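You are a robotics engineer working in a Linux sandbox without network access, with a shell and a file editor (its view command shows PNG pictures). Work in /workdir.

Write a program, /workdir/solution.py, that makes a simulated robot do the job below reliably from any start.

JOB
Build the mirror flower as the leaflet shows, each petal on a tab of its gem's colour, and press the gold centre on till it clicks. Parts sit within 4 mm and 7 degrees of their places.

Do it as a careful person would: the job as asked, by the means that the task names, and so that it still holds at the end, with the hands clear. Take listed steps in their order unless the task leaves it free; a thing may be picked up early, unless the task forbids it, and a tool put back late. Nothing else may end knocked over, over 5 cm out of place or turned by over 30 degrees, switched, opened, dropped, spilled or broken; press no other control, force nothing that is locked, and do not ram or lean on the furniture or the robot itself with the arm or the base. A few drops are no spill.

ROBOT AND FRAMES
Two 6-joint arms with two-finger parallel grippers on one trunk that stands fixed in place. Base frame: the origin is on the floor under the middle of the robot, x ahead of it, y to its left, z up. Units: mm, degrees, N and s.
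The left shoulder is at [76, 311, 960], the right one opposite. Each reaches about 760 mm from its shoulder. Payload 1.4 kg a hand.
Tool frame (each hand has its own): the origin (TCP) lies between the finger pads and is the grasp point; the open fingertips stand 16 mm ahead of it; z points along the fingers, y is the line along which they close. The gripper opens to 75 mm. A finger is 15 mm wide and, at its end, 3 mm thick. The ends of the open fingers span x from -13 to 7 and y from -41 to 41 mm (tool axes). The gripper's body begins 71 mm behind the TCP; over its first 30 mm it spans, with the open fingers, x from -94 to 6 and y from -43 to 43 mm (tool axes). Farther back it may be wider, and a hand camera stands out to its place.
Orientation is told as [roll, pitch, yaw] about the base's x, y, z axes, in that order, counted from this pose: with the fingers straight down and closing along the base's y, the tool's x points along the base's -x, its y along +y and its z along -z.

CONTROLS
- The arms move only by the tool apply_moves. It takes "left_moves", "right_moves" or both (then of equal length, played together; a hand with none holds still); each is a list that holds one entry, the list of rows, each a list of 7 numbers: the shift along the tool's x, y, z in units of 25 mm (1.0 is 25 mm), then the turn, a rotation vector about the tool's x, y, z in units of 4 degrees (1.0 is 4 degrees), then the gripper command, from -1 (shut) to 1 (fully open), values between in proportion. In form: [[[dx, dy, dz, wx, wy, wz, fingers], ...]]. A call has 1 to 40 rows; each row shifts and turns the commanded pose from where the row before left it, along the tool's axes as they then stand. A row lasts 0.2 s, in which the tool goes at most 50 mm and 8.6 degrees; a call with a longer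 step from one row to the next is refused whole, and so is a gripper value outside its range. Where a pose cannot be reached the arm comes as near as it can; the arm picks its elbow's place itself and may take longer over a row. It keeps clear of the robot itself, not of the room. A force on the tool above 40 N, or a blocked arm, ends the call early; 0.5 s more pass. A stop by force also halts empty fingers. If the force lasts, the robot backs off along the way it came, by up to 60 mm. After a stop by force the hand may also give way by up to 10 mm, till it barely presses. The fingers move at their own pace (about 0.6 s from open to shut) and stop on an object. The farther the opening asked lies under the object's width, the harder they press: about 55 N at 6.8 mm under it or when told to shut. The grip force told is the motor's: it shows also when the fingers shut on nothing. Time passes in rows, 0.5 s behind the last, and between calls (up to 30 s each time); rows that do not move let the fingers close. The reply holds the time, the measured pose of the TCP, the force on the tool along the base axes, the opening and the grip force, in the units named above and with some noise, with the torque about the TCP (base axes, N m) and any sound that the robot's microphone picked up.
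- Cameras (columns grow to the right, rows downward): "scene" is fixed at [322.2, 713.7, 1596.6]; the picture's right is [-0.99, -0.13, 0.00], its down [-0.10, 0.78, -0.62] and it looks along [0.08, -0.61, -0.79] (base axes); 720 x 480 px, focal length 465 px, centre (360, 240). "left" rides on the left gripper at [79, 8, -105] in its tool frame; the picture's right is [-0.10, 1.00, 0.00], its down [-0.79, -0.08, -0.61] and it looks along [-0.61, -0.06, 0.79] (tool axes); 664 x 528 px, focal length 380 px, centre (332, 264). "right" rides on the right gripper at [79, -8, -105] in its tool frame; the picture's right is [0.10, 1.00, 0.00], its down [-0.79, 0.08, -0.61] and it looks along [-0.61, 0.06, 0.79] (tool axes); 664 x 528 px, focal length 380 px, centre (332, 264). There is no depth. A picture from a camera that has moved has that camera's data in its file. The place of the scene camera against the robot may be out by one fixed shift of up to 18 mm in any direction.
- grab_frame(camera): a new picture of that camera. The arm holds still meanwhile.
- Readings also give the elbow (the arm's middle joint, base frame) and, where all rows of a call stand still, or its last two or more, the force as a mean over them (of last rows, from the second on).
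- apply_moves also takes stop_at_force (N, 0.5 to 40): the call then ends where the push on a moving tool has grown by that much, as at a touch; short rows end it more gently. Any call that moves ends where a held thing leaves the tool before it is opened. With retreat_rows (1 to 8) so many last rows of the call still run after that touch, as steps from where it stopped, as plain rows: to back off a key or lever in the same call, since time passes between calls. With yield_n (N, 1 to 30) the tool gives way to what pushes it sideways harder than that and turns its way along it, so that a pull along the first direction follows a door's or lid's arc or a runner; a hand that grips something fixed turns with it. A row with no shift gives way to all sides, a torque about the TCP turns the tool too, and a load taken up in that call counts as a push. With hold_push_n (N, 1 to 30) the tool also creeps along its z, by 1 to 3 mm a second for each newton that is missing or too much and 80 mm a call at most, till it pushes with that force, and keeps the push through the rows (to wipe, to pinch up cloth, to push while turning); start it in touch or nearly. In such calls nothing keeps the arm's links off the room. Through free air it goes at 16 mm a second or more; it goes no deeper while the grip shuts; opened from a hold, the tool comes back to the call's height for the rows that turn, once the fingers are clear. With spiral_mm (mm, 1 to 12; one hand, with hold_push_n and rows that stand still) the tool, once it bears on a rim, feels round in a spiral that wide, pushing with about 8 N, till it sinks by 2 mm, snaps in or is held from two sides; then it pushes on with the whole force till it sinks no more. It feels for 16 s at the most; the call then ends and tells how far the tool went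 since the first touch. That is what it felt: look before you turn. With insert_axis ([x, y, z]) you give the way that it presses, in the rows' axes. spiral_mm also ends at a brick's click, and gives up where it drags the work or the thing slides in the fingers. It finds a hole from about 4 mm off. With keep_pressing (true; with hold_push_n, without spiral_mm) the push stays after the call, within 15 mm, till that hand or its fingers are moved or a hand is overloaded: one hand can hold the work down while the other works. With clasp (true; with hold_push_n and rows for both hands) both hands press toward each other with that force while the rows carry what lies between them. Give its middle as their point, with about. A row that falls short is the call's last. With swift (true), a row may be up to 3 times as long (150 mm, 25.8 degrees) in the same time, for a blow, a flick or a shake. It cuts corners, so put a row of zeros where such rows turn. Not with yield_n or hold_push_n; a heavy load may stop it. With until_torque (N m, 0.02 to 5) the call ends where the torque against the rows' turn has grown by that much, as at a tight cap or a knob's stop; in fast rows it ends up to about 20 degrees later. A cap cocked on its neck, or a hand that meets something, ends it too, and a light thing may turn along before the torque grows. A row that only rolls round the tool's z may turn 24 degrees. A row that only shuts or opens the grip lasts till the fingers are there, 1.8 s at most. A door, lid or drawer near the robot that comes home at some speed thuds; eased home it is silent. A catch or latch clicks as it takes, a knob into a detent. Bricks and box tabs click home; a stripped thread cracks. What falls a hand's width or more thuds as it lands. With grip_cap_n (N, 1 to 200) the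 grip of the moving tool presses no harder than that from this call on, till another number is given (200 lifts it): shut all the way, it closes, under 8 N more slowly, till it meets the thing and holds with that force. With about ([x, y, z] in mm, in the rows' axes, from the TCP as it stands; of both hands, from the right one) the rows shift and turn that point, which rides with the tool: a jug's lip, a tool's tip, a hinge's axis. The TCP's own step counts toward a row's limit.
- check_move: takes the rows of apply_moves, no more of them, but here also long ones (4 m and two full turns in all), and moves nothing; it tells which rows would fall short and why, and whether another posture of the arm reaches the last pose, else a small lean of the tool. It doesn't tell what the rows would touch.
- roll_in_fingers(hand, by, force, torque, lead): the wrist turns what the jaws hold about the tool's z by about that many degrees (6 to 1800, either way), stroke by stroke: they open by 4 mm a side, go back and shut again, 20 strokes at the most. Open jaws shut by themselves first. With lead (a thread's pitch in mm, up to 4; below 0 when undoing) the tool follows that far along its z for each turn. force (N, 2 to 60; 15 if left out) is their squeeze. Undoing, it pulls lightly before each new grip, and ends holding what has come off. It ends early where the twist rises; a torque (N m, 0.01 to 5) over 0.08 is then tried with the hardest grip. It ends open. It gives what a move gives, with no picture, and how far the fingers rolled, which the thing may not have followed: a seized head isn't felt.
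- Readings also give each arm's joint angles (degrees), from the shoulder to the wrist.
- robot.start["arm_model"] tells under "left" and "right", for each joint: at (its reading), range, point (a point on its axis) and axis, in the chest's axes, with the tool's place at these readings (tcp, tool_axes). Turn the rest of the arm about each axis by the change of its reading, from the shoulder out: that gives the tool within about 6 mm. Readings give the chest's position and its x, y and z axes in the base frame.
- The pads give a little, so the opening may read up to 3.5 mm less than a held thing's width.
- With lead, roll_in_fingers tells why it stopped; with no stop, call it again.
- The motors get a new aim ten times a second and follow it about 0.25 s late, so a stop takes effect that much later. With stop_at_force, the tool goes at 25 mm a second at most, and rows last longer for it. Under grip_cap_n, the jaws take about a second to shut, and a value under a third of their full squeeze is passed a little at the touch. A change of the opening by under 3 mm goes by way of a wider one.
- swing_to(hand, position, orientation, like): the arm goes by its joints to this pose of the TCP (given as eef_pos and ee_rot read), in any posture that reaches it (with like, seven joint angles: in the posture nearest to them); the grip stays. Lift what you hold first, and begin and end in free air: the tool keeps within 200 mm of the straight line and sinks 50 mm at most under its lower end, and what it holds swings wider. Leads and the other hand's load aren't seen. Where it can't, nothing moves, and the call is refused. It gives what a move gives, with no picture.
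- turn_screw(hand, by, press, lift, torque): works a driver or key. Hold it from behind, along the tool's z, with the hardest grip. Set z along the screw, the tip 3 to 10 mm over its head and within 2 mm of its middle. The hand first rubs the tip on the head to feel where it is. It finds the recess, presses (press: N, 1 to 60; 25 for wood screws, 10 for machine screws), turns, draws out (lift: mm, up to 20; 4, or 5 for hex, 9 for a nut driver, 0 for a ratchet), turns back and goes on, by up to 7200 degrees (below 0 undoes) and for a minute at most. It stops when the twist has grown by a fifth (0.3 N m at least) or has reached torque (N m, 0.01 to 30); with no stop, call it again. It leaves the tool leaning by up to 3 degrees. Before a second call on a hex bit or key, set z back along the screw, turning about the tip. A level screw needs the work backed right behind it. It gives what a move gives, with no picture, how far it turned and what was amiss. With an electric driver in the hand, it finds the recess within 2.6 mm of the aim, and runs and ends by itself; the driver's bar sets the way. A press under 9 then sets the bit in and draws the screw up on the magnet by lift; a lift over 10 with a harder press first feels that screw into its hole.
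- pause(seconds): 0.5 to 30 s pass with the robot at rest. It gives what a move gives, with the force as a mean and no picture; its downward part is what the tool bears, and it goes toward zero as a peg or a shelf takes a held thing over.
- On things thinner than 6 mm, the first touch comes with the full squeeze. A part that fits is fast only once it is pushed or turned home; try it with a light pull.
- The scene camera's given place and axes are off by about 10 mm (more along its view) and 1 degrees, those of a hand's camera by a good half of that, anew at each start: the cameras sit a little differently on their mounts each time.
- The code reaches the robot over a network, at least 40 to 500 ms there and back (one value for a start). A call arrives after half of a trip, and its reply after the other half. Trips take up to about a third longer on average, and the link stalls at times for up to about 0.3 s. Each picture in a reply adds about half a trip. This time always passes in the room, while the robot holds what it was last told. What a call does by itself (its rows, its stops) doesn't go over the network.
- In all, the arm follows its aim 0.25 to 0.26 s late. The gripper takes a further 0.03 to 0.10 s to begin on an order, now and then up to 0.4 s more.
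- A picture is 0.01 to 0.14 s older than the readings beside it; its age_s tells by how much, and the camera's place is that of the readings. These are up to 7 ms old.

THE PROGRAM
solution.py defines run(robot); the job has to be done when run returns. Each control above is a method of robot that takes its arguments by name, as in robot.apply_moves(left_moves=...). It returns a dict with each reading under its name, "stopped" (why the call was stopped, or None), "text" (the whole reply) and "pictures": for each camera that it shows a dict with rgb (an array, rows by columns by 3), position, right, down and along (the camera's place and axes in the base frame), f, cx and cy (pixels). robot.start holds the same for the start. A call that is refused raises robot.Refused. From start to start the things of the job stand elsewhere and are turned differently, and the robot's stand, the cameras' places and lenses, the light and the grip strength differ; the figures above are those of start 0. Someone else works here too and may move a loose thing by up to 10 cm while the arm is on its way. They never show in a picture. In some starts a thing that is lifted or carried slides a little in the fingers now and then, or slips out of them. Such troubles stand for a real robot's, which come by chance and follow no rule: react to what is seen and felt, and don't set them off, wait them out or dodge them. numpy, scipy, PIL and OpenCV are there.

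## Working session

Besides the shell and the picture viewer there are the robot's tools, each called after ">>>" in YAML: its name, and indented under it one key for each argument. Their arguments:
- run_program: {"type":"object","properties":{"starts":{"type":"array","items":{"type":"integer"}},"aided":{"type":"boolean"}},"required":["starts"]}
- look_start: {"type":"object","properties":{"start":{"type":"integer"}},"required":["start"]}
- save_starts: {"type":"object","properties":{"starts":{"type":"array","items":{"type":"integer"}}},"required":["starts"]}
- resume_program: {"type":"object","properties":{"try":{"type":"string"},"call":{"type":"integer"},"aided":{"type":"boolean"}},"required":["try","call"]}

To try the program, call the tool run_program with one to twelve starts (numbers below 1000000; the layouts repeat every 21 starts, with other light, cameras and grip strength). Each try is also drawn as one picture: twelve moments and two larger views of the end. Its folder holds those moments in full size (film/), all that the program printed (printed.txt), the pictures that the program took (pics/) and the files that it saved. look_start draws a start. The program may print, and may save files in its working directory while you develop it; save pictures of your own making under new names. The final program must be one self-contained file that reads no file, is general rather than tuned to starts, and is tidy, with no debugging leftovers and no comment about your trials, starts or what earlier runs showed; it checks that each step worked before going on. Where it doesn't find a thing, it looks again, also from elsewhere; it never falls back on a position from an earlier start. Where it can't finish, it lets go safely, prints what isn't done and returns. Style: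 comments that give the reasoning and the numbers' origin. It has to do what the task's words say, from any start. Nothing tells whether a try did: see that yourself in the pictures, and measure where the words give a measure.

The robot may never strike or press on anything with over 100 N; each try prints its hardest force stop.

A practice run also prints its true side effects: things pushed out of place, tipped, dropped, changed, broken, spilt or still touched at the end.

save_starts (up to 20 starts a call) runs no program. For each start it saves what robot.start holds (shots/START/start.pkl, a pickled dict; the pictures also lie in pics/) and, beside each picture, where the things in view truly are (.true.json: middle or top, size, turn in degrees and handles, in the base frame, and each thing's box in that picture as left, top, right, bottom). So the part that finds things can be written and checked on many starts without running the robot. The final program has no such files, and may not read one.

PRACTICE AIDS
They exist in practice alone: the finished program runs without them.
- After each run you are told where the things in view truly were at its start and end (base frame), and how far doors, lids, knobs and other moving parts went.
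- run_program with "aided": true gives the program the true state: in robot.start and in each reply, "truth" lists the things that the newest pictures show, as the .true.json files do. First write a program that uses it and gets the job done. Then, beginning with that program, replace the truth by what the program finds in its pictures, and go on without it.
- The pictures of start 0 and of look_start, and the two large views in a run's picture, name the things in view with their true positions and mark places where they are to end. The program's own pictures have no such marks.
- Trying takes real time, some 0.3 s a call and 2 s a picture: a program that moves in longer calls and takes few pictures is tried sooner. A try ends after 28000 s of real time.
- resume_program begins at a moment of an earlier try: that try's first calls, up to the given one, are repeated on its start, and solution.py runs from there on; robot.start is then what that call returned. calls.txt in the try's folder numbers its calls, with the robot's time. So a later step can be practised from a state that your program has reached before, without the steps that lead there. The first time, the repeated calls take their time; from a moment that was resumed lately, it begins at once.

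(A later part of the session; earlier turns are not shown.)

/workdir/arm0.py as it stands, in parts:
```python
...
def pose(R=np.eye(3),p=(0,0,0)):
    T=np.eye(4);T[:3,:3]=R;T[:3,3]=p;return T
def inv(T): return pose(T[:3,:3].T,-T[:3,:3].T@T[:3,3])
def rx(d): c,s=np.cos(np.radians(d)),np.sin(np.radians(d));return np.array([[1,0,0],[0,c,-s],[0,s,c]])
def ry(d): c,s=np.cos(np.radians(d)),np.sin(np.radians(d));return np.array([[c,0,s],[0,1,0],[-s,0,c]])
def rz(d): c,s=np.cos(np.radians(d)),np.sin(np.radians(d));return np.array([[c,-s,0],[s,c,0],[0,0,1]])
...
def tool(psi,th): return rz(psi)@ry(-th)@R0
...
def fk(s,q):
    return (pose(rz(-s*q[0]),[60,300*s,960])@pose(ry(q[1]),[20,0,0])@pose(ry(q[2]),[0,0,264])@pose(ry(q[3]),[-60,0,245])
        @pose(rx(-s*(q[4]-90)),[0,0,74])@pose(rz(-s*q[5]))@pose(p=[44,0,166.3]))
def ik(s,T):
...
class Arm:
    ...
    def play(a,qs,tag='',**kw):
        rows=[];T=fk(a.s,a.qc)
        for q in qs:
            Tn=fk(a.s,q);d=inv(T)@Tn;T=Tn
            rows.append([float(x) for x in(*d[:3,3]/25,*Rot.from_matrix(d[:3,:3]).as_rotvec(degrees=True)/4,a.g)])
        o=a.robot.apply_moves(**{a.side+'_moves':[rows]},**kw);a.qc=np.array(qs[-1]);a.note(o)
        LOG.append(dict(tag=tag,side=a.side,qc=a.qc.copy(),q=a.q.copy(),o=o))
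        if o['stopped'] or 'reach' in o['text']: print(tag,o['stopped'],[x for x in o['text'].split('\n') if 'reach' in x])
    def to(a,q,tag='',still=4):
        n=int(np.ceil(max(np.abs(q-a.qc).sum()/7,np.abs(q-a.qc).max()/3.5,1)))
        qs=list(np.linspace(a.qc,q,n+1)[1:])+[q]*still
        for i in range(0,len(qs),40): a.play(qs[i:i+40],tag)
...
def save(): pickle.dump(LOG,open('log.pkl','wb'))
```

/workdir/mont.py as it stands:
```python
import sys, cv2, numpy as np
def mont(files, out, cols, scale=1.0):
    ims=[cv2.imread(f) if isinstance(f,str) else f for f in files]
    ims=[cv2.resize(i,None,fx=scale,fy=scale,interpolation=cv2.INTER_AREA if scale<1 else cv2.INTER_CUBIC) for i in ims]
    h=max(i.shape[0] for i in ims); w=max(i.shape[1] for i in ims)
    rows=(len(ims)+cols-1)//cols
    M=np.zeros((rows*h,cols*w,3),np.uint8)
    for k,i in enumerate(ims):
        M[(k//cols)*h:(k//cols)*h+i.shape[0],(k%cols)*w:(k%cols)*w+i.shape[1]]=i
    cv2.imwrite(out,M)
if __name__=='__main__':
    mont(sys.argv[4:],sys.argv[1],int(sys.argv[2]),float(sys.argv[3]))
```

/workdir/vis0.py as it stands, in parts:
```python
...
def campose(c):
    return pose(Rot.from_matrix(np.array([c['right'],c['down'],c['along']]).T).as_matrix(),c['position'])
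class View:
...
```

```bash
cd /workdir; cat > vis1.py <<'E'
import numpy as np, cv2, pickle
from scipy.spatial.transform import Rotation as Rot
from arm0 import pose,inv,rx,ry,rz,fk,ik,tool,read_pose
def app(T,P): return np.asarray(P,float)@T[:3,:3].T+T[:3,3]
def twist(v): return pose(Rot.from_rotvec(v[:3],degrees=True).as_matrix(),v[3:6])
def untwist(T): return np.r_[Rot.from_matrix(T[:3,:3]).as_rotvec(degrees=True),T[:3,3]]
LIN=((np.arange(256)/255.)**2.2).astype(np.float32)
def ring(r,z,n=24,x=0):
    a=np.arange(n)*2*np.pi/n;return np.c_[x+r*np.cos(a),r*np.sin(a),np.full(n,z)]
def tab(k):
    h=(11,18)[k%2]
    return np.array([[45+a*(9-c),b*(2.5-c),z] for z,c in((0,0),(h-3.55,0),(h,1.7)) for a in(-1,1) for b in(-1,1)])@rz(36*k).T
HALF={'red':[[14.2,0],[19.9,5.4],[27.5,12.3],[35.2,18.4],[43.4,23.4],[51.6,27.5],[59.9,30.9],[68,33.6],[76.1,35.5],[82,36.4],[87,36.7],[92,36.3],[96.7,35.1],[100.9,32.7],[103.9,29],[106.1,25],[106.6,20.5],[106.5,16.6],[110,14.2],[113.2,11.3],[115.3,7.7],[116.4,4],[116.8,0]],
 'blue':[[14.2,0],[20,4.4],[27.7,10.1],[35.6,15],[43.7,18.8],[51.9,21.7],[58,23.3],[64,24.4],[69,24.8],[73.4,24.5],[77.9,23.6],[82,22],[86.2,19.7],[89.8,16.5],[92.7,12.7],[94.7,8.6],[95.7,4.2],[96.1,0]]}
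GEM={'red':85.8,'blue':71.8}
def petal(c):
    H=np.array(HALF[c]);O=np.r_[H,(H*[1,-1])[-2:0:-1]]
    return [('face','grey',np.c_[O,np.full(len(O),6.)]),
      ('hole','grey',np.array([[45+a*9.33,b*2.87,6] for a,b in((-1,-1),(1,-1),(1,1),(-1,1))])),
      ('solid',c,np.r_[ring(10.33,6,12,GEM[c]),ring(10.33,16.4,12,GEM[c]),ring(5.9,20,12,GEM[c])])]
PETAL={c:petal(c) for c in GEM}
DISC=[('solid',('red','blue')[k%2],tab(k)) for k in range(10)]+[('solid','gold',np.r_[ring(8,0),ring(8,14.6)]),('solid','gold',np.r_[ring(3.8,15),ring(3.8,22.9),ring(2.6,24.1)]),('face','white',ring(130,0,128))]
def sample(img,uv):
    m=uv.reshape(len(uv),-1,2).astype(np.float32)
    return cv2.remap(img,m,None,cv2.INTER_LINEAR,borderMode=cv2.BORDER_REPLICATE).reshape(uv.shape[:-1]+img.shape[2:])
def gains(rgb):
    im=cv2.blur(LIN[rgb],(3,3));r,g,b=im.transpose(2,0,1)
    m=(g*g>2.6*r*b)&(g>1.15*r)&(g>.03)&(g>.8*b)
    if m.sum()<500: return 0,np.ones(3,np.float32)
    return m.sum(),np.float32([.39,1,.66]/np.median(im[m]/g[m][:,None],0))
class Picture:
    def __init__(s,d,gain):
        s.rgb=d['rgb'];s.f=d['f'];s.c=np.array([d['cx']-.5,d['cy']-.5]);s.size=np.array(s.rgb.shape[1::-1])
        s.T=pose(Rot.from_matrix(np.array([d['right'],d['down'],d['along']]).T).as_matrix(),d['position'])
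        im=LIN[s.rgb];clip=np.clip((im.max(2,keepdims=True)-.8)*5,0,1)
        s.im=im=im*(gain+(1-gain)*clip)
        r,g,b=im.transpose(2,0,1);lo=np.minimum(np.minimum(r,g),b);hi=np.maximum(np.maximum(r,g),b)
        s.feat={'red':r-(g+b)/2,'blue':b-(r+g)/2,'gold':r-b,'grey':2*lo-hi,'white':lo,'black':-hi}
        s.hidden=np.zeros(r.shape,np.uint8)
    def proj(s,P): return P[...,:2]/np.maximum(P[...,2:],1.)*s.f+s.c
    def rays(s,uv): return np.concatenate([(np.asarray(uv)-s.c)/s.f,np.ones(np.shape(uv)[:-1]+(1,))],-1)
    def outline(s,T,kind,X):
        return X[cv2.convexHull(np.float32(s.proj(app(T,X))),returnPoints=False)[:,0]] if kind=='solid' else X
    def paint(s,T,kind,X,grow):
        m=np.zeros_like(s.hidden);uv=np.int32(np.clip(s.proj(app(T,s.outline(T,kind,X))),-2e4,2e4).round())
        cv2.fillPoly(m,[uv],1);cv2.polylines(m,[uv],True,1,2*grow+1);return m
    def marks(s,T,kind,X,spacing=3):
        X=s.outline(T,kind,X);P=app(T,X);uv=s.proj(P)
        d=np.roll(uv,-1,0)-uv;l=np.maximum(np.linalg.norm(d,axis=1),1e-9);u=d/l[:,None]
        front=(P[:,2]>20)&(np.roll(P[:,2],-1)>20)&(l<1500)
        cum=np.r_[0,np.cumsum(l*front)];at=np.arange(spacing/2,cum[-1],spacing)
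        a=np.searchsorted(cum,at)-1;t=at-cum[a];b=(a+1)%len(X)
        sharp=(u*np.roll(u,1,0)).sum(1)<.85
        ok=~(sharp[a]&(t<1.5))&~(sharp[b]&(l[a]-t<1.5))
        if kind=='solid': sg=np.sign((uv[:,0]*d[:,1]-uv[:,1]*d[:,0]).sum())
        else: sg=-1 if kind=='face' else 1
        if kind!='solid': sg*=np.sign((X[:,0]*np.roll(X[:,1],-1)-X[:,1]*np.roll(X[:,0],-1)).sum())
        M=X[a]+(X[b]-X[a])*(t/l[a])[:,None];p=s.proj(app(T,M))
        ok&=(p>3).all(1)&(p<s.size-4).all(1)
        return M[ok],u[a[ok]][:,::-1]*[sg,-sg],p[ok]
    def steps(s,colour,uv,n,reach):
        d=np.arange(-reach-3,reach+3.01,.5);tg=n[:,::-1]*[1,-1]
        at=uv[:,None,None]+d[None,:,None,None]*n[:,None,None]+np.arange(-1,2)[None,None,:,None]*tg[:,None,None]
        P=sample(s.feat[colour],at).mean(2);B=-sample(s.feat['black'],at[:,:,1])
        x=np.arange(-5,6)*.5;k=-x*np.exp(-x*x/2);k/=k[:5].sum()
        win=np.lib.stride_tricks.sliding_window_view
        S=win(P,11,axis=1)@k;d=d[5:-5];rel=S/(win(B,11,axis=1).mean(2)+.02)
        peak=(S[:,1:-1]>=S[:,:-2])&(S[:,1:-1]>=S[:,2:])
        q=np.minimum(rel[:,1:-1],1.)*peak
        i=np.argmax(q*np.exp(-.5*(d[1:-1]/reach)**2),1)+1;r=np.arange(len(i))
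        a,b,c=S[r,i-1],S[r,i],S[r,i+1]
        return d[i]+.5*np.clip(.5*(a-c)/np.minimum(a-2*b+c,-1e-9),-1,1),q[r,i-1]
WEAK={'red':.08,'blue':.06,'gold':.05,'grey':.25,'white':.15,'black':.3}
def edges(pic,shapes,T,reach,covers=()):
    """covers: (mask, height of top in the object's frame)"""
    masks=[(pic.paint(T,k,X,2) if k=='solid' else None,X[:,2].max()) for k,c,X in shapes]
    out=[]
    for i,(k,c,X) in enumerate(shapes):
        M,n,p=pic.marks(T,k,X);u,v=np.int32(p.round()).T
        ok=pic.hidden[v,u]==0
        for j,(m,top) in enumerate([*masks,*covers]):
            if m is not None and j!=i: ok&=(m[v,u]==0)|(M[:,2]>top-.3)
        if ok.any():
            d,q=pic.steps(c,p[ok],n[ok],reach)
            out.append((M[ok],n[ok],p[ok]+n[ok]*d[:,None],q>WEAK[c],np.full(len(d),i)))
    return [np.concatenate(x) for x in zip(*out)] if out else None
def jac(pic,T,M,n):
    P=app(T,M);g=np.c_[n,-(n*P[:,:2]).sum(1)/P[:,2]]*(pic.f/P[:,2:])@T[:3,:3]
    return np.c_[np.cross(M,g)*np.pi/180,g]
def fit(pic,shapes,T0,sigma,reaches,covers=(),T=None,pivot=(0,0,0)):
    C=pose(p=pivot);T=T0 if T is None else T
    W0=np.diag(np.r_[1/np.asarray(sigma,float)**2,[1/.25**2]*2]);face=np.array([k!='solid' for k,_,_ in shapes])
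    bias=np.zeros(2)
    for reach in reaches:
        E=edges(pic,shapes,T,reach,covers)
        if E is None: return None
        M,n,p,good,which=E;B=np.c_[face[which],~face[which]]*1.
        for it in range(5):
            r=((p-pic.proj(app(T,M)))*n).sum(1)-B@bias
            sc=max(reach/4*(2 if it<2 else 1),.5)
            w=good/(1+(r/sc)**2)**2/(3*sc)**2
            J=np.c_[jac(pic,T@C,M-pivot,n),B];H=J.T@(J*w[:,None])
            x=np.linalg.solve(H+W0,J.T@(w*r)-W0@np.r_[untwist(inv(T0@C)@T@C),bias])
            T=T@C@twist(x)@inv(C);bias=bias+x[6:]
    inl=good&(abs(r)<1)
    cov=np.linalg.inv(H+W0)[:6,:6]
    return dict(T=T,cov=cov,n=len(r),inl=inl,which=which,r=r,p=p,good=good,bias=bias,M=M)
def blobs(pic,colour,least=12):
    f=cv2.GaussianBlur(pic.feat[colour],(0,0),.7);hi=cv2.GaussianBlur(-pic.feat['black'],(0,0),.7)
    m=(f>{'red':.6,'blue':.5}[colour]*hi+.004)&(pic.hidden==0)
    n,lab,st,ce=cv2.connectedComponentsWithStats(m.astype(np.uint8))
    k=st[1:,4]>=least
    return ce[1:][k],st[1:,4][k]
def draw(pic,items,z=2):
    im=cv2.resize(pic.rgb[...,::-1],None,fx=z,fy=z,interpolation=cv2.INTER_CUBIC)
    for shapes,T,F in items:
        for k,c,X in shapes:
            P=app(T,pic.outline(T,k,X));P=P[P[:,2]>10]
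            if len(P)>2: cv2.polylines(im,[np.int32((pic.proj(P).clip(-3000,3000)*z+(z-1)/2)*16)],True,(0,255,255),1,cv2.LINE_AA,4)
        if F:
            for p,a,g in zip(F['p'],F['inl'],F['good']): cv2.circle(im,np.int32((p*z+(z-1)/2)*16),16,(0,255,0) if a else (0,0,255) if g else (255,0,255),-1,cv2.LINE_AA,4)
    return im
E
cat > an3.py <<'E'
from vis1 import *
from mont import mont
import time
np.set_printoptions(precision=2,suppress=True,linewidth=200)
def snap(pic,T):
    C=[blobs(pic,c)[0] for c in('red','blue')];M=np.array([X.mean(0) for _,_,X in DISC[:10]]);uv=pic.proj(app(T,M));best=(0,None)
    for k in range(10):
        for c in C[k%2]:
            d=c-uv[k]
            if np.linalg.norm(d)<90:
                sc=sum(np.exp(-np.min(np.sum((C[j%2]-uv[j]-d)**2,1))/200) for j in range(10) if len(C[j%2]))
                if sc>best[0]:best=(sc,d)
    if best[1] is None: return T
    pr=[(k,C[k%2][np.argmin(np.sum((C[k%2]-uv[k]-best[1])**2,1))]) for k in range(10) if len(C[k%2])]
    pr=[(k,c) for k,c in pr if np.linalg.norm(c-uv[k]-best[1])<20]
    from scipy.optimize import least_squares
    r=least_squares(lambda x:np.r_[(pic.proj(app(T@twist(x),M[[k for k,_ in pr]]))-[c for _,c in pr]).ravel()/3,x[:3]/2,x[3:]/10],np.zeros(6),loss='soft_l1')
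    return T@twist(r.x)
R={}
for s,D in {0:(467,0),5:(517,50),15:(467,-100)}.items():
  L=pickle.load(open(f'runs/005_start{s}/log.pkl','rb'));ims=[]
  for side in['left','right']:
    C=[l for l in L if 'pic' in l and l['side']==side]
    g=max((gains(l['pic']['rgb']) for l in C[::4]),key=lambda x:x[0])[1]
    mx=np.max([l['pic']['rgb'].max(2) for l in C],0);fm=cv2.dilate(cv2.morphologyEx((mx<105).astype(np.uint8),cv2.MORPH_OPEN,np.ones((3,3))),np.ones((9,9)));fm[420:]=1
    out=[];t=time.time()
    for l in C:
        pic=Picture(l['pic'],g);pic.hidden=fm
        T0=inv(pic.T)@pose(p=[*D,758])
        F=fit(pic,DISC,T0,[3,3,3,15,15,15],[16,10,6,3,2,2],T=snap(pic,T0))
        out.append(dict(tag=l['tag'],q=l['q'],qc=l['qc'],cam=pic.T,T=F['T'],cov=F['cov'],frac=F['inl'].mean(),n=F['n'],bias=F['bias']))
        if l['tag']=='c' and len(out)%8==0: ims.append(draw(pic,[(DISC,F['T'],F)],1))
    print(s,side,g,(time.time()-t)/len(C),'frac',np.array([o['frac'] for o in out if o['tag']=='c']),'bias',np.mean([o['bias'] for o in out],0))
    R[s,side]=out
  mont(ims,f'v/d{s}.png',2)
pickle.dump(R,open('an3.pkl','wb'))
E
python3 an3.py; python3 mont.py v/a.png 2 0.7 v/d5.png v/d15.png
```

```text
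0 left [0.96 1.   1.08] 0.3332098960876465 frac [0.94 0.95 0.92 0.91 0.8  0.91 0.92 0.89 0.88 0.91 0.91 0.88 0.89 0.91 0.88 0.87 0.88] bias [-0.    0.23]
0 right [0.92 1.   1.2 ] 0.33125930673935833 frac [0.89 0.87 0.83 0.78 0.85 0.78 0.81 0.89 0.83 0.84 0.84 0.79 0.81 0.86 0.89 0.85 0.87] bias [-0.03  0.16]
5 left [0.86 1.   1.16] 0.34001823338595305 frac [0.92 0.93 0.9  0.9  0.89 0.89 0.89 0.88 0.88 0.88 0.87 0.86 0.83 0.86 0.87 0.88 0.9 ] bias [-0.02  0.19]
5 right [0.95 1.   1.13] 0.3114939156700583 frac [0.93 0.92 0.87 0.93 0.9  0.86 0.92 0.89 0.91 0.9  0.92 0.91 0.91 0.88 0.89 0.93 0.89] bias [0.   0.29]
15 left [0.91 1.   1.16] 0.33605450283397326 frac [0.89 0.85 0.9  0.83 0.84 0.88 0.83 0.82 0.84 0.81 0.83 0.89 0.86 0.83 0.81 0.89 0.83] bias [-0.03  0.23]
15 right [0.83 1.   1.19] 0.340755911434398 frac [0.81 0.82 0.76 0.78 0.8  0.79 0.77 0.81 0.86 0.81 0.78 0.74 0.84 0.82 0.75 0.78 0.82] bias [-0.03  0.07]
```

View /workdir/v/a.png

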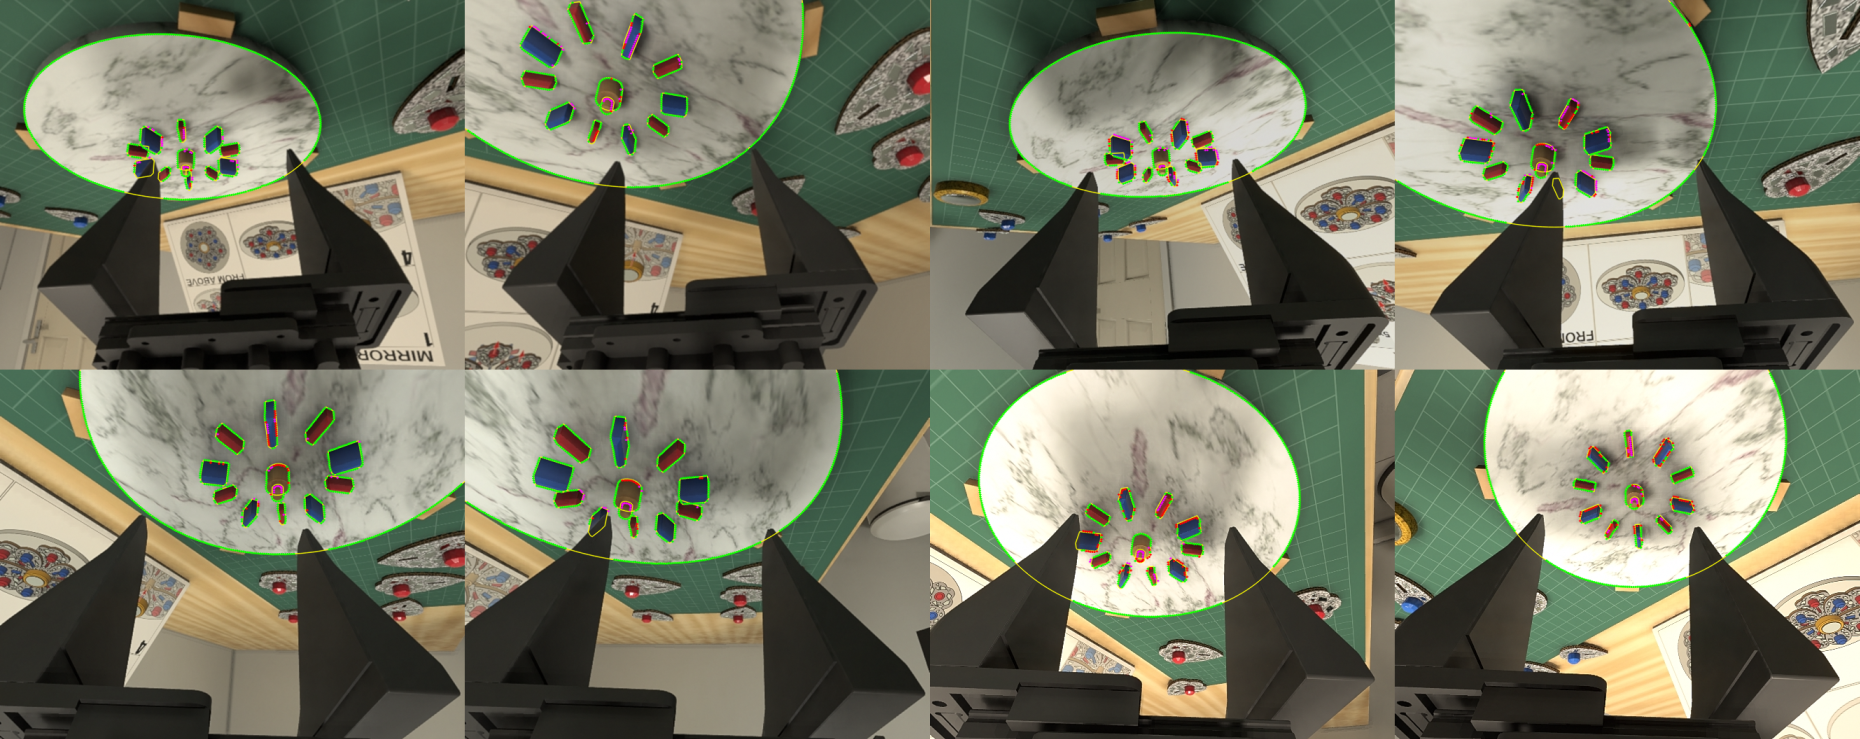

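```bash
cd /workdir; cat > an4.py <<'E'
from vis1 import *
from scipy.optimize import least_squares
np.set_printoptions(precision=2,suppress=True,linewidth=220)
R=pickle.load(open('an3.pkl','rb'))
def frames(s,q):
    T=pose(rz(-s*q[0]),[60,300*s,960]);o=[(T,[0,0,-s])]
    T=T@pose(ry(q[1]),[20,0,0]);o.append((T,[0,1,0]))
    T=T@pose(ry(q[2]),[0,0,264]);o.append((T,[0,1,0]))
    T=T@pose(ry(q[3]),[-60,0,245]);o.append((T,[0,1,0]))
    T=T@pose(rx(-s*(q[4]-90)),[0,0,74]);o.append((T,[-s,0,0]))
    T=T@pose(rz(-s*q[5]));o.append((T,[0,0,-s]))
    return o
def grav(s,q):
    F=frames(s,q);m=[(1,1.4,[0,0,130]),(2,1.,[-50,0,120]),(3,.45,[0,0,50]),(4,.4,[0,0,20]),(5,.7,[0,0,70])]
    return np.array([sum(np.cross(app(F[i][0],c)-T[:3,3],[0,0,-9.81*k])@(T[:3,:3]@a)/1000 for i,k,c in m if i>=j) for j,(T,a) in enumerate(F)])
for (st,side),O in R.items():
    s=1 if side=='left' else -1;D={0:(467,0),5:(517,50),15:(467,-100)}[st]
    Mn=np.mean([untwist(inv(fk(s,o['q']))@o['cam']) for o in O],0);M=twist(Mn)
    q=[ik(s,o['cam']@inv(M)) for o in O];G=[grav(s,x) for x in q]
    obs=[pose(p=[*D,758])@inv(o['T']) for o in O]
    wt=np.array([1 if o['tag']=='c' else .25 for o in O]);c=wt==1
    raw=np.array([untwist(inv(fk(s,x))@ob@inv(M)) for x,ob in zip(q,obs)])
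    print(st,side,'mount',Mn,'raw mean',raw[c].mean(0),'sd',raw[c].std(0))
    for name,use in[('off',[1,0,0,0]),('off+sag',[1,1,0,0]),('off+sag+fr',[1,1,1,0]),('off+sag+fr+gain',[1,1,1,1])]:
        def res(x):
            out=[]
            for xq,g,ob,o in zip(q,G,obs,O):
                e=o['qc']-o['q']
                T=twist(x[30:36]*[0,0,0,1,1,1])@fk(s,xq+x[:6]+use[1]*x[6:12]*g+use[2]*x[12:18]*e+use[3]*x[18:24]*(xq-[30,45,75,40,90,0])/57)@twist(x[24:30])
                out.append(untwist(inv(T)@ob@inv(M)))
            return np.array(out)
        r=least_squares(lambda x:np.r_[(res(x)*wt[:,None]/[.1,.1,.1,.3,.3,.3]).ravel(),x/np.r_[[3]*6,[1]*6,[.3]*6,[2]*6,1,1,1,5,5,5,[1]*6]],np.zeros(36),max_nfev=8);e=res(r.x)
        print('  ',name,'rms',np.sqrt((e[c]**2).mean(0)),'stair',e[~c].std(0) if (~c).any() else '')
        if name in('off+sag+fr+gain','off+sag'): print('      ',*r.x.reshape(6,6))
E
python3 an4.py
```

```text
0 left mount [ -28.35  -31.37   91.88   79.79    7.92 -104.93] raw mean [-0.81  1.73  1.61  5.81 -3.15  0.95] sd [1.22 1.18 0.38 1.82 1.69 1.16]
   off rms [0.13 0.14 0.19 0.73 1.09 0.63] stair [0.05 0.14 0.13 0.65 1.42 0.7 ]
   off+sag rms [0.13 0.1  0.18 0.73 1.09 0.59] stair [0.05 0.12 0.13 0.62 1.42 0.72]
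       [ 0.05 -0.08  0.28  1.44  1.56 -1.27] [ 0.    0.01 -0.08  0.56  0.79 -0.  ] [ 0.  0.  0. -0.  0.  0.] [ 0. -0. -0.  0.  0. -0.] [-0.11  0.59  0.31  4.24 -5.5   0.83] [ 0.   -0.    0.    3.1  -4.33 -0.57]
   off+sag+fr rms [0.05 0.07 0.09 0.32 0.3  0.21] stair [0.03 0.02 0.04 0.16 0.4  0.14]
   off+sag+fr+gain rms [0.06 0.07 0.08 0.24 0.32 0.23] stair [0.03 0.02 0.05 0.15 0.39 0.13]
       [ 0.28  0.68 -1.25  1.14  1.55 -1.02] [0.   0.01 0.14 0.14 0.21 0.  ] [-0.46 -0.06 -0.02 -0.05 -0.11 -0.05] [-0.44 -0.17 -0.   -0.06 -0.07 -0.05] [-0.18  0.62  0.29  3.37 -5.73 -2.55] [ 0.   -0.    0.    2.89 -0.82  0.01]
0 right mount [ -30.56  -27.75   81.23   79.35   -7.86 -104.47] raw mean [ 0.33 -0.68 -1.18  1.94  0.77 -3.26] sd [1.09 1.25 0.42 2.58 3.03 0.76]
   off rms [0.1  0.14 0.19 0.57 0.84 0.53] stair 
   off+sag rms [0.09 0.13 0.19 0.52 0.75 0.49] stair 
       [ 0.53 -1.15  0.77 -1.78  1.16 -0.73] [-0.    0.04 -0.03  0.66  0.23  0.  ] [-0.  0. -0. -0.  0. -0.] [ 0.  0.  0. -0. -0. -0.] [-0.36  0.21 -0.04  3.21 -1.33 -0.39] [ 0.    0.    0.   -5.26  0.8  -1.01]
   off+sag+fr rms [0.06 0.06 0.11 0.25 0.32 0.3 ] stair 
   off+sag+fr+gain rms [0.06 0.05 0.09 0.26 0.32 0.28] stair 
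       [ 0.46 -1.55  1.97 -2.01  1.19 -0.81] [ 0.    0.11 -0.25  0.13 -0.04 -0.  ] [-0.43 -0.05 -0.05 -0.05 -0.13 -0.03] [-0.1  -0.99 -0.62 -0.54  0.   -0.08] [-0.4   0.24 -0.05  3.42 -1.21 -3.8 ] [ 0.   -0.   -0.   -5.75  1.03 -0.88]
5 left mount [ -28.35  -31.35   91.71   78.97    8.45 -104.6 ] raw mean [ 0.33  0.5   0.82  7.53  8.43 -7.03] sd [1.22 0.79 0.48 1.51 2.1  0.83]
   off rms [0.16 0.16 0.21 0.91 1.19 0.76] stair [0.05 0.15 0.11 0.7  1.4  0.81]
   off+sag rms [0.17 0.1  0.2  0.93 1.2  0.64] stair [0.05 0.14 0.12 0.72 1.4  0.86]
       [-0.38 -0.19  1.54  1.88 -0.35 -1.31] [-0.   -0.   -0.27  0.66  0.98 -0.  ] [-0.  0. -0.  0.  0. -0.] [-0.  0.  0. -0.  0. -0.] [-0.32 -0.64 -0.06  5.69  6.84 -6.18] [ 0.    0.    0.    5.98 -3.17 -0.03]
   off+sag+fr rms [0.07 0.08 0.08 0.35 0.45 0.17] stair [0.03 0.04 0.05 0.19 0.42 0.16]
   off+sag+fr+gain rms [0.07 0.08 0.05 0.27 0.42 0.16] stair [0.02 0.04 0.05 0.18 0.42 0.2 ]
       [-0.33  1.81 -1.79  1.7  -0.36 -1.2 ] [ 0.   -0.09  0.22  0.15  0.09 -0.  ] [-0.4  -0.07 -0.03 -0.06 -0.14 -0.08] [-0.87  0.51  0.09 -0.   -0.25 -0.08] [ -0.39  -0.62  -0.07   4.58   6.55 -10.16] [-0.   -0.   -0.    4.   -0.25  0.49]
5 right mount [ -30.55  -27.63   81.11   79.54   -7.77 -104.56] raw mean [ 1.25  1.45 -1.21 -5.47 -0.37 15.02] sd [1.03 1.2  0.4  3.4  2.01 1.35]
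   off rms [0.13 0.16 0.2  0.76 1.05 0.89] stair 
   off+sag rms [0.1  0.14 0.19 0.73 0.98 0.8 ] stair 
       [ 0.31  0.96 -1.25  0.99  1.82 -0.6 ] [-0.   -0.07  0.32  0.34 -0.67 -0.  ] [-0.  0. -0.  0.  0. -0.] [-0.  0. -0. -0.  0. -0.] [-0.29  0.29 -0.2  -7.69  4.33 12.63] [ 0.   -0.    0.    5.71  1.74  1.4 ]
   off+sag+fr rms [0.08 0.08 0.13 0.3  0.36 0.38] stair 
   off+sag+fr+gain rms [0.08 0.08 0.14 0.29 0.35 0.37] stair 
       [ 0.14 -0.25  0.07  0.85  1.8  -0.77] [-0.    0.09 -0.01  0.32 -0.14  0.  ] [-0.46 -0.06  0.   -0.05 -0.12 -0.1 ] [-0.32 -0.65  0.01  0.19  0.19 -0.03] [-0.36  0.2  -0.22 -8.19  4.28  9.05] [-0.   -0.   -0.    4.    2.42  0.98]
15 left mount [ -28.37  -31.29   91.73   78.54    7.94 -104.44] raw mean [0.93 0.57 4.76 6.42 2.65 3.22] sd [0.44 0.66 0.27 1.8  1.38 0.91]
   off rms [0.14 0.08 0.22 0.78 1.07 0.61] stair [0.07 0.14 0.13 0.55 1.35 0.58]
   off+sag rms [0.14 0.08 0.22 0.72 1.07 0.6 ] stair [0.07 0.13 0.13 0.52 1.35 0.59]
       [-0.34 -0.85  1.26 -1.14 -1.07 -4.59] [-0.    0.02 -0.04  0.35 -0.52  0.  ] [-0. -0.  0. -0. -0. -0.] [-0. -0.  0.  0. -0. -0.] [0.28 0.88 0.5  5.61 0.33 3.12] [-0.    0.    0.   -2.18 -0.77 -0.85]
   off+sag+fr rms [0.05 0.06 0.12 0.41 0.31 0.37] stair [0.03 0.03 0.08 0.15 0.64 0.11]
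   off+sag+fr+gain rms [0.05 0.05 0.12 0.38 0.27 0.39] stair [0.03 0.02 0.08 0.15 0.63 0.14]
       [-0.24 -0.79  1.63 -1.3  -1.09 -4.53] [ 0.    0.07 -0.14  0.11 -0.12 -0.  ] [-0.42 -0.05 -0.02 -0.03 -0.18 -0.1 ] [-0.17 -0.69 -0.5  -0.33  0.09 -0.01] [ 0.23  0.72  0.49  4.48  0.41 -0.22] [-0.    0.    0.   -2.16  0.23 -0.63]
15 right mount [ -30.59  -27.65   81.09   79.31   -7.7  -104.46] raw mean [ 1.02  0.61 -0.87 -6.3   3.14  7.01] sd [1.01 1.87 0.21 2.46 1.3  1.13]
   off rms [0.16 0.22 0.14 0.97 0.93 0.56] stair 
   off+sag rms [0.15 0.13 0.13 1.04 0.82 0.55] stair 
       [ 0.8  -0.02 -0.51  1.04  2.35  0.1 ] [-0.   -0.01  0.1   0.77  1.25  0.  ] [ 0. -0.  0. -0. -0. -0.] [ 0. -0. -0.  0.  0. -0.] [-0.17  0.12 -0.13 -6.69  4.6   5.94] [-0.    0.   -0.    5.21  1.42 -1.7 ]
   off+sag+fr rms [0.09 0.06 0.1  0.35 0.33 0.27] stair 
   off+sag+fr+gain rms [0.09 0.07 0.09 0.32 0.33 0.27] stair 
       [ 0.43  0.41  0.03  0.62  2.34 -0.22] [-0.    0.03 -0.16  1.25 -0.27 -0.  ] [-0.52 -0.06 -0.02 -0.06 -0.13 -0.08] [-0.55 -0.21  0.24  0.9  -0.47 -0.03] [-0.23  0.14 -0.16 -6.41  4.43  4.56] [ 0.    0.   -0.    1.56  2.34 -0.45]
```

```bash
cd /workdir; cat > ex4.py <<'E'
def run(robot):
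    L=Arm(robot,'left');R=Arm(robot,'right')
    D=np.array([467,0,0.]) if robot.start['left_eef_pos'][1]>460 else np.array([467,-50,0.])
    rng=np.random.default_rng(1)
    for A in (L,R):
        A.to(ik(A.s,pose(tool(0,0),[260,A.s*450,960])))
    for A in (L,R):
        home=A.qc.copy()
        v=D[:2]-[60,300*A.s];az=np.degrees(np.arctan2(v[1],v[0]));e=rz(az)[:,0]
        q0=ik(A.s,pose(tool(az,20),D-e*(max(np.hypot(*v)-520,0)+20)+[0,0,850]))
        A.to(q0)
        d=np.array([.45,1.85,1.0,1.15,1.0,.75]);b=np.array([0,.35,.1,0,0,0])
        if A is L:
          for rep in range(2):
            for a in [1.0,1.3,1.6,2.0,2.5]:
              for sg in (1,1,-1,-1):
                s=sg*np.array([1,1,-1,1,1,1])
                c=A.q-b
                A.play([c+s*d*a]*(rep+1)+[c]*2,f'pulse{rep} {a} {sg}')
        else:
          for k in range(20):
            s=np.array([1,1,1,-1,1,1]);t=q0+rng.uniform(-.3,.3,6)
            back=2*d+(1.5 if k<10 else .6)
            e0=t+s*d;mid=e0-s*back
            A.play([(A.qc+mid)/2,mid,mid,mid,mid+s*back*.5,mid+s*back*.75,e0,e0,e0,e0],'re')
        q1=ik(A.s,pose(tool(az,0),D-e*(max(np.hypot(*v)-480,0)+30)+[0,0,830]))
        A.to(q1)
        for g in (1,.3,-.2,-.45,-1):
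            A.g=g;A.to(q1,still=5);A.pic('fing')
        A.g=1;A.to(q0);A.to(home)
    # each hand's shape as the other hand's camera shows it
    L.to(ik(1,pose(tool(0,0),[400,100,900])))
    R.to(ik(-1,pose(tool(70,50),[330,-110,960])));R.pic('other');R.pic('other','scene')
    L.to(ik(1,pose(tool(0,35),[450,100,900])));R.pic('other');R.pic('other','scene')
    L.to(ik(1,pose(tool(60,0),[400,140,900])));R.pic('other')
    save()
E
cat arm0.py ex4.py > solution.py; python3 -c "
from arm0 import *
print(ik(-1,pose(tool(70,50),[330,-110,960])),ik(1,pose(tool(60,0),[400,140,900])))"
```

```text
[ 22.30706072 -12.28992951 129.72389857  23.83036183  55.49162098
 -35.23124844] [18.60972732 26.11332139 90.64994037 63.23673823 90.         78.60972732]
```

>>> run_program:
  starts: [0,2]
  aided: true

```text
start 0: the program ran to its end; ended at 195 s after 99 calls; force stops 0; side effects: none; picture: runs/006_start0/film.png
truly, at the start (base frame, mm): large flower petal middle [502.0, 441.0, 755.0], turned -79.0 degrees; large flower petal middle [380.0, 283.0, 758.0], turned -90.0 degrees; large flower petal middle [369.0, 194.0, 758.0], turned 90.0 degrees; large flower petal middle [341.0, 447.0, 754.0], turned 93.0 degrees; large flower petal middle [562.0, 205.0, 758.0], turned -16.0 degrees; small flower petal middle [329.0, -187.0, 758.0], turned 98.0 degrees; small flower petal middle [436.0, -193.0, 758.0], turned -31.0 degrees; small flower petal middle [408.0, -383.0, 758.0], turned -45.0 degrees; small flower petal middle [306.0, -313.0, 758.0], turned -23.0 degrees; small flower petal middle [617.0, -384.0, 758.0], turned 42.0 degrees; gold flower centre middle [565.0, -245.0, 755.0], turned -50.0 degrees
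truly, at the end (base frame, mm): large flower petal middle [502.0, 441.0, 755.0], turned -79.0 degrees; large flower petal middle [380.0, 283.0, 758.0], turned -90.0 degrees; large flower petal middle [369.0, 194.0, 758.0], turned 90.0 degrees; large flower petal middle [341.0, 447.0, 754.0], turned 93.0 degrees; large flower petal middle [562.0, 205.0, 758.0], turned -16.0 degrees; small flower petal middle [329.0, -187.0, 758.0], turned 98.0 degrees; small flower petal middle [436.0, -193.0, 758.0], turned -31.0 degrees; small flower petal middle [408.0, -383.0, 758.0], turned -45.0 degrees; small flower petal middle [617.0, -384.0, 758.0], turned 42.0 degrees; marble disc middle [467.0, 0.0, 765.0], turned -90.0 degrees; green project board middle [455.0, 0.0, 748.0], turned -90.0 degrees; flower leaflet middle [781.0, 30.0, 873.0], turned -96.0 degrees

start 2: the program ran to its end; ended at 209 s after 99 calls; force stops 0; side effects: none; picture: runs/006_start2/film.png
truly, at the start (base frame, mm): large flower petal middle [393.0, 391.0, 756.0], turned 5.0 degrees; large flower petal middle [380.0, 262.0, 758.0], turned -67.0 degrees; large flower petal middle [369.0, 144.0, 758.0], turned 90.0 degrees; large flower petal middle [621.0, 303.0, 758.0], turned 12.0 degrees; large flower petal middle [554.0, 165.0, 758.0], turned 94.0 degrees; small flower petal middle [509.0, -260.0, 758.0], turned -122.0 degrees; small flower petal middle [636.0, -432.0, 755.0], turned 51.0 degrees; small flower petal middle [340.0, -443.0, 758.0], turned -142.0 degrees; small flower petal middle [457.0, -387.0, 758.0], turned -27.0 degrees; small flower petal middle [643.0, -321.0, 755.0], turned 95.0 degrees; gold flower centre middle [514.0, -490.0, 752.0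], turned 65.0 degrees
truly, at the end (base frame, mm): large flower petal middle [393.0, 391.0, 756.0], turned 5.0 degrees; large flower petal middle [380.0, 262.0, 758.0], turned -67.0 degrees; large flower petal middle [369.0, 144.0, 758.0], turned 90.0 degrees; large flower petal middle [621.0, 303.0, 758.0], turned 12.0 degrees; large flower petal middle [554.0, 165.0, 758.0], turned 94.0 degrees; small flower petal middle [509.0, -260.0, 758.0], turned -122.0 degrees; small flower petal middle [636.0, -432.0, 755.0], turned 51.0 degrees; small flower petal middle [340.0, -443.0, 758.0], turned -142.0 degrees; small flower petal middle [457.0, -387.0, 758.0], turned -27.0 degrees; small flower petal middle [643.0, -321.0, 755.0], turned 95.0 degrees; gold flower centre middle [514.0, -490.0, 752.0], turned 65.0 degrees; marble disc middle [467.0, -50.0, 765.0], turned -90.0 degrees; green project board middle [455.0, -50.0, 748.0], turned -90.0 degrees; flower leaflet middle [773.0, -1.0, 873.0], turned -89.0 degrees
```

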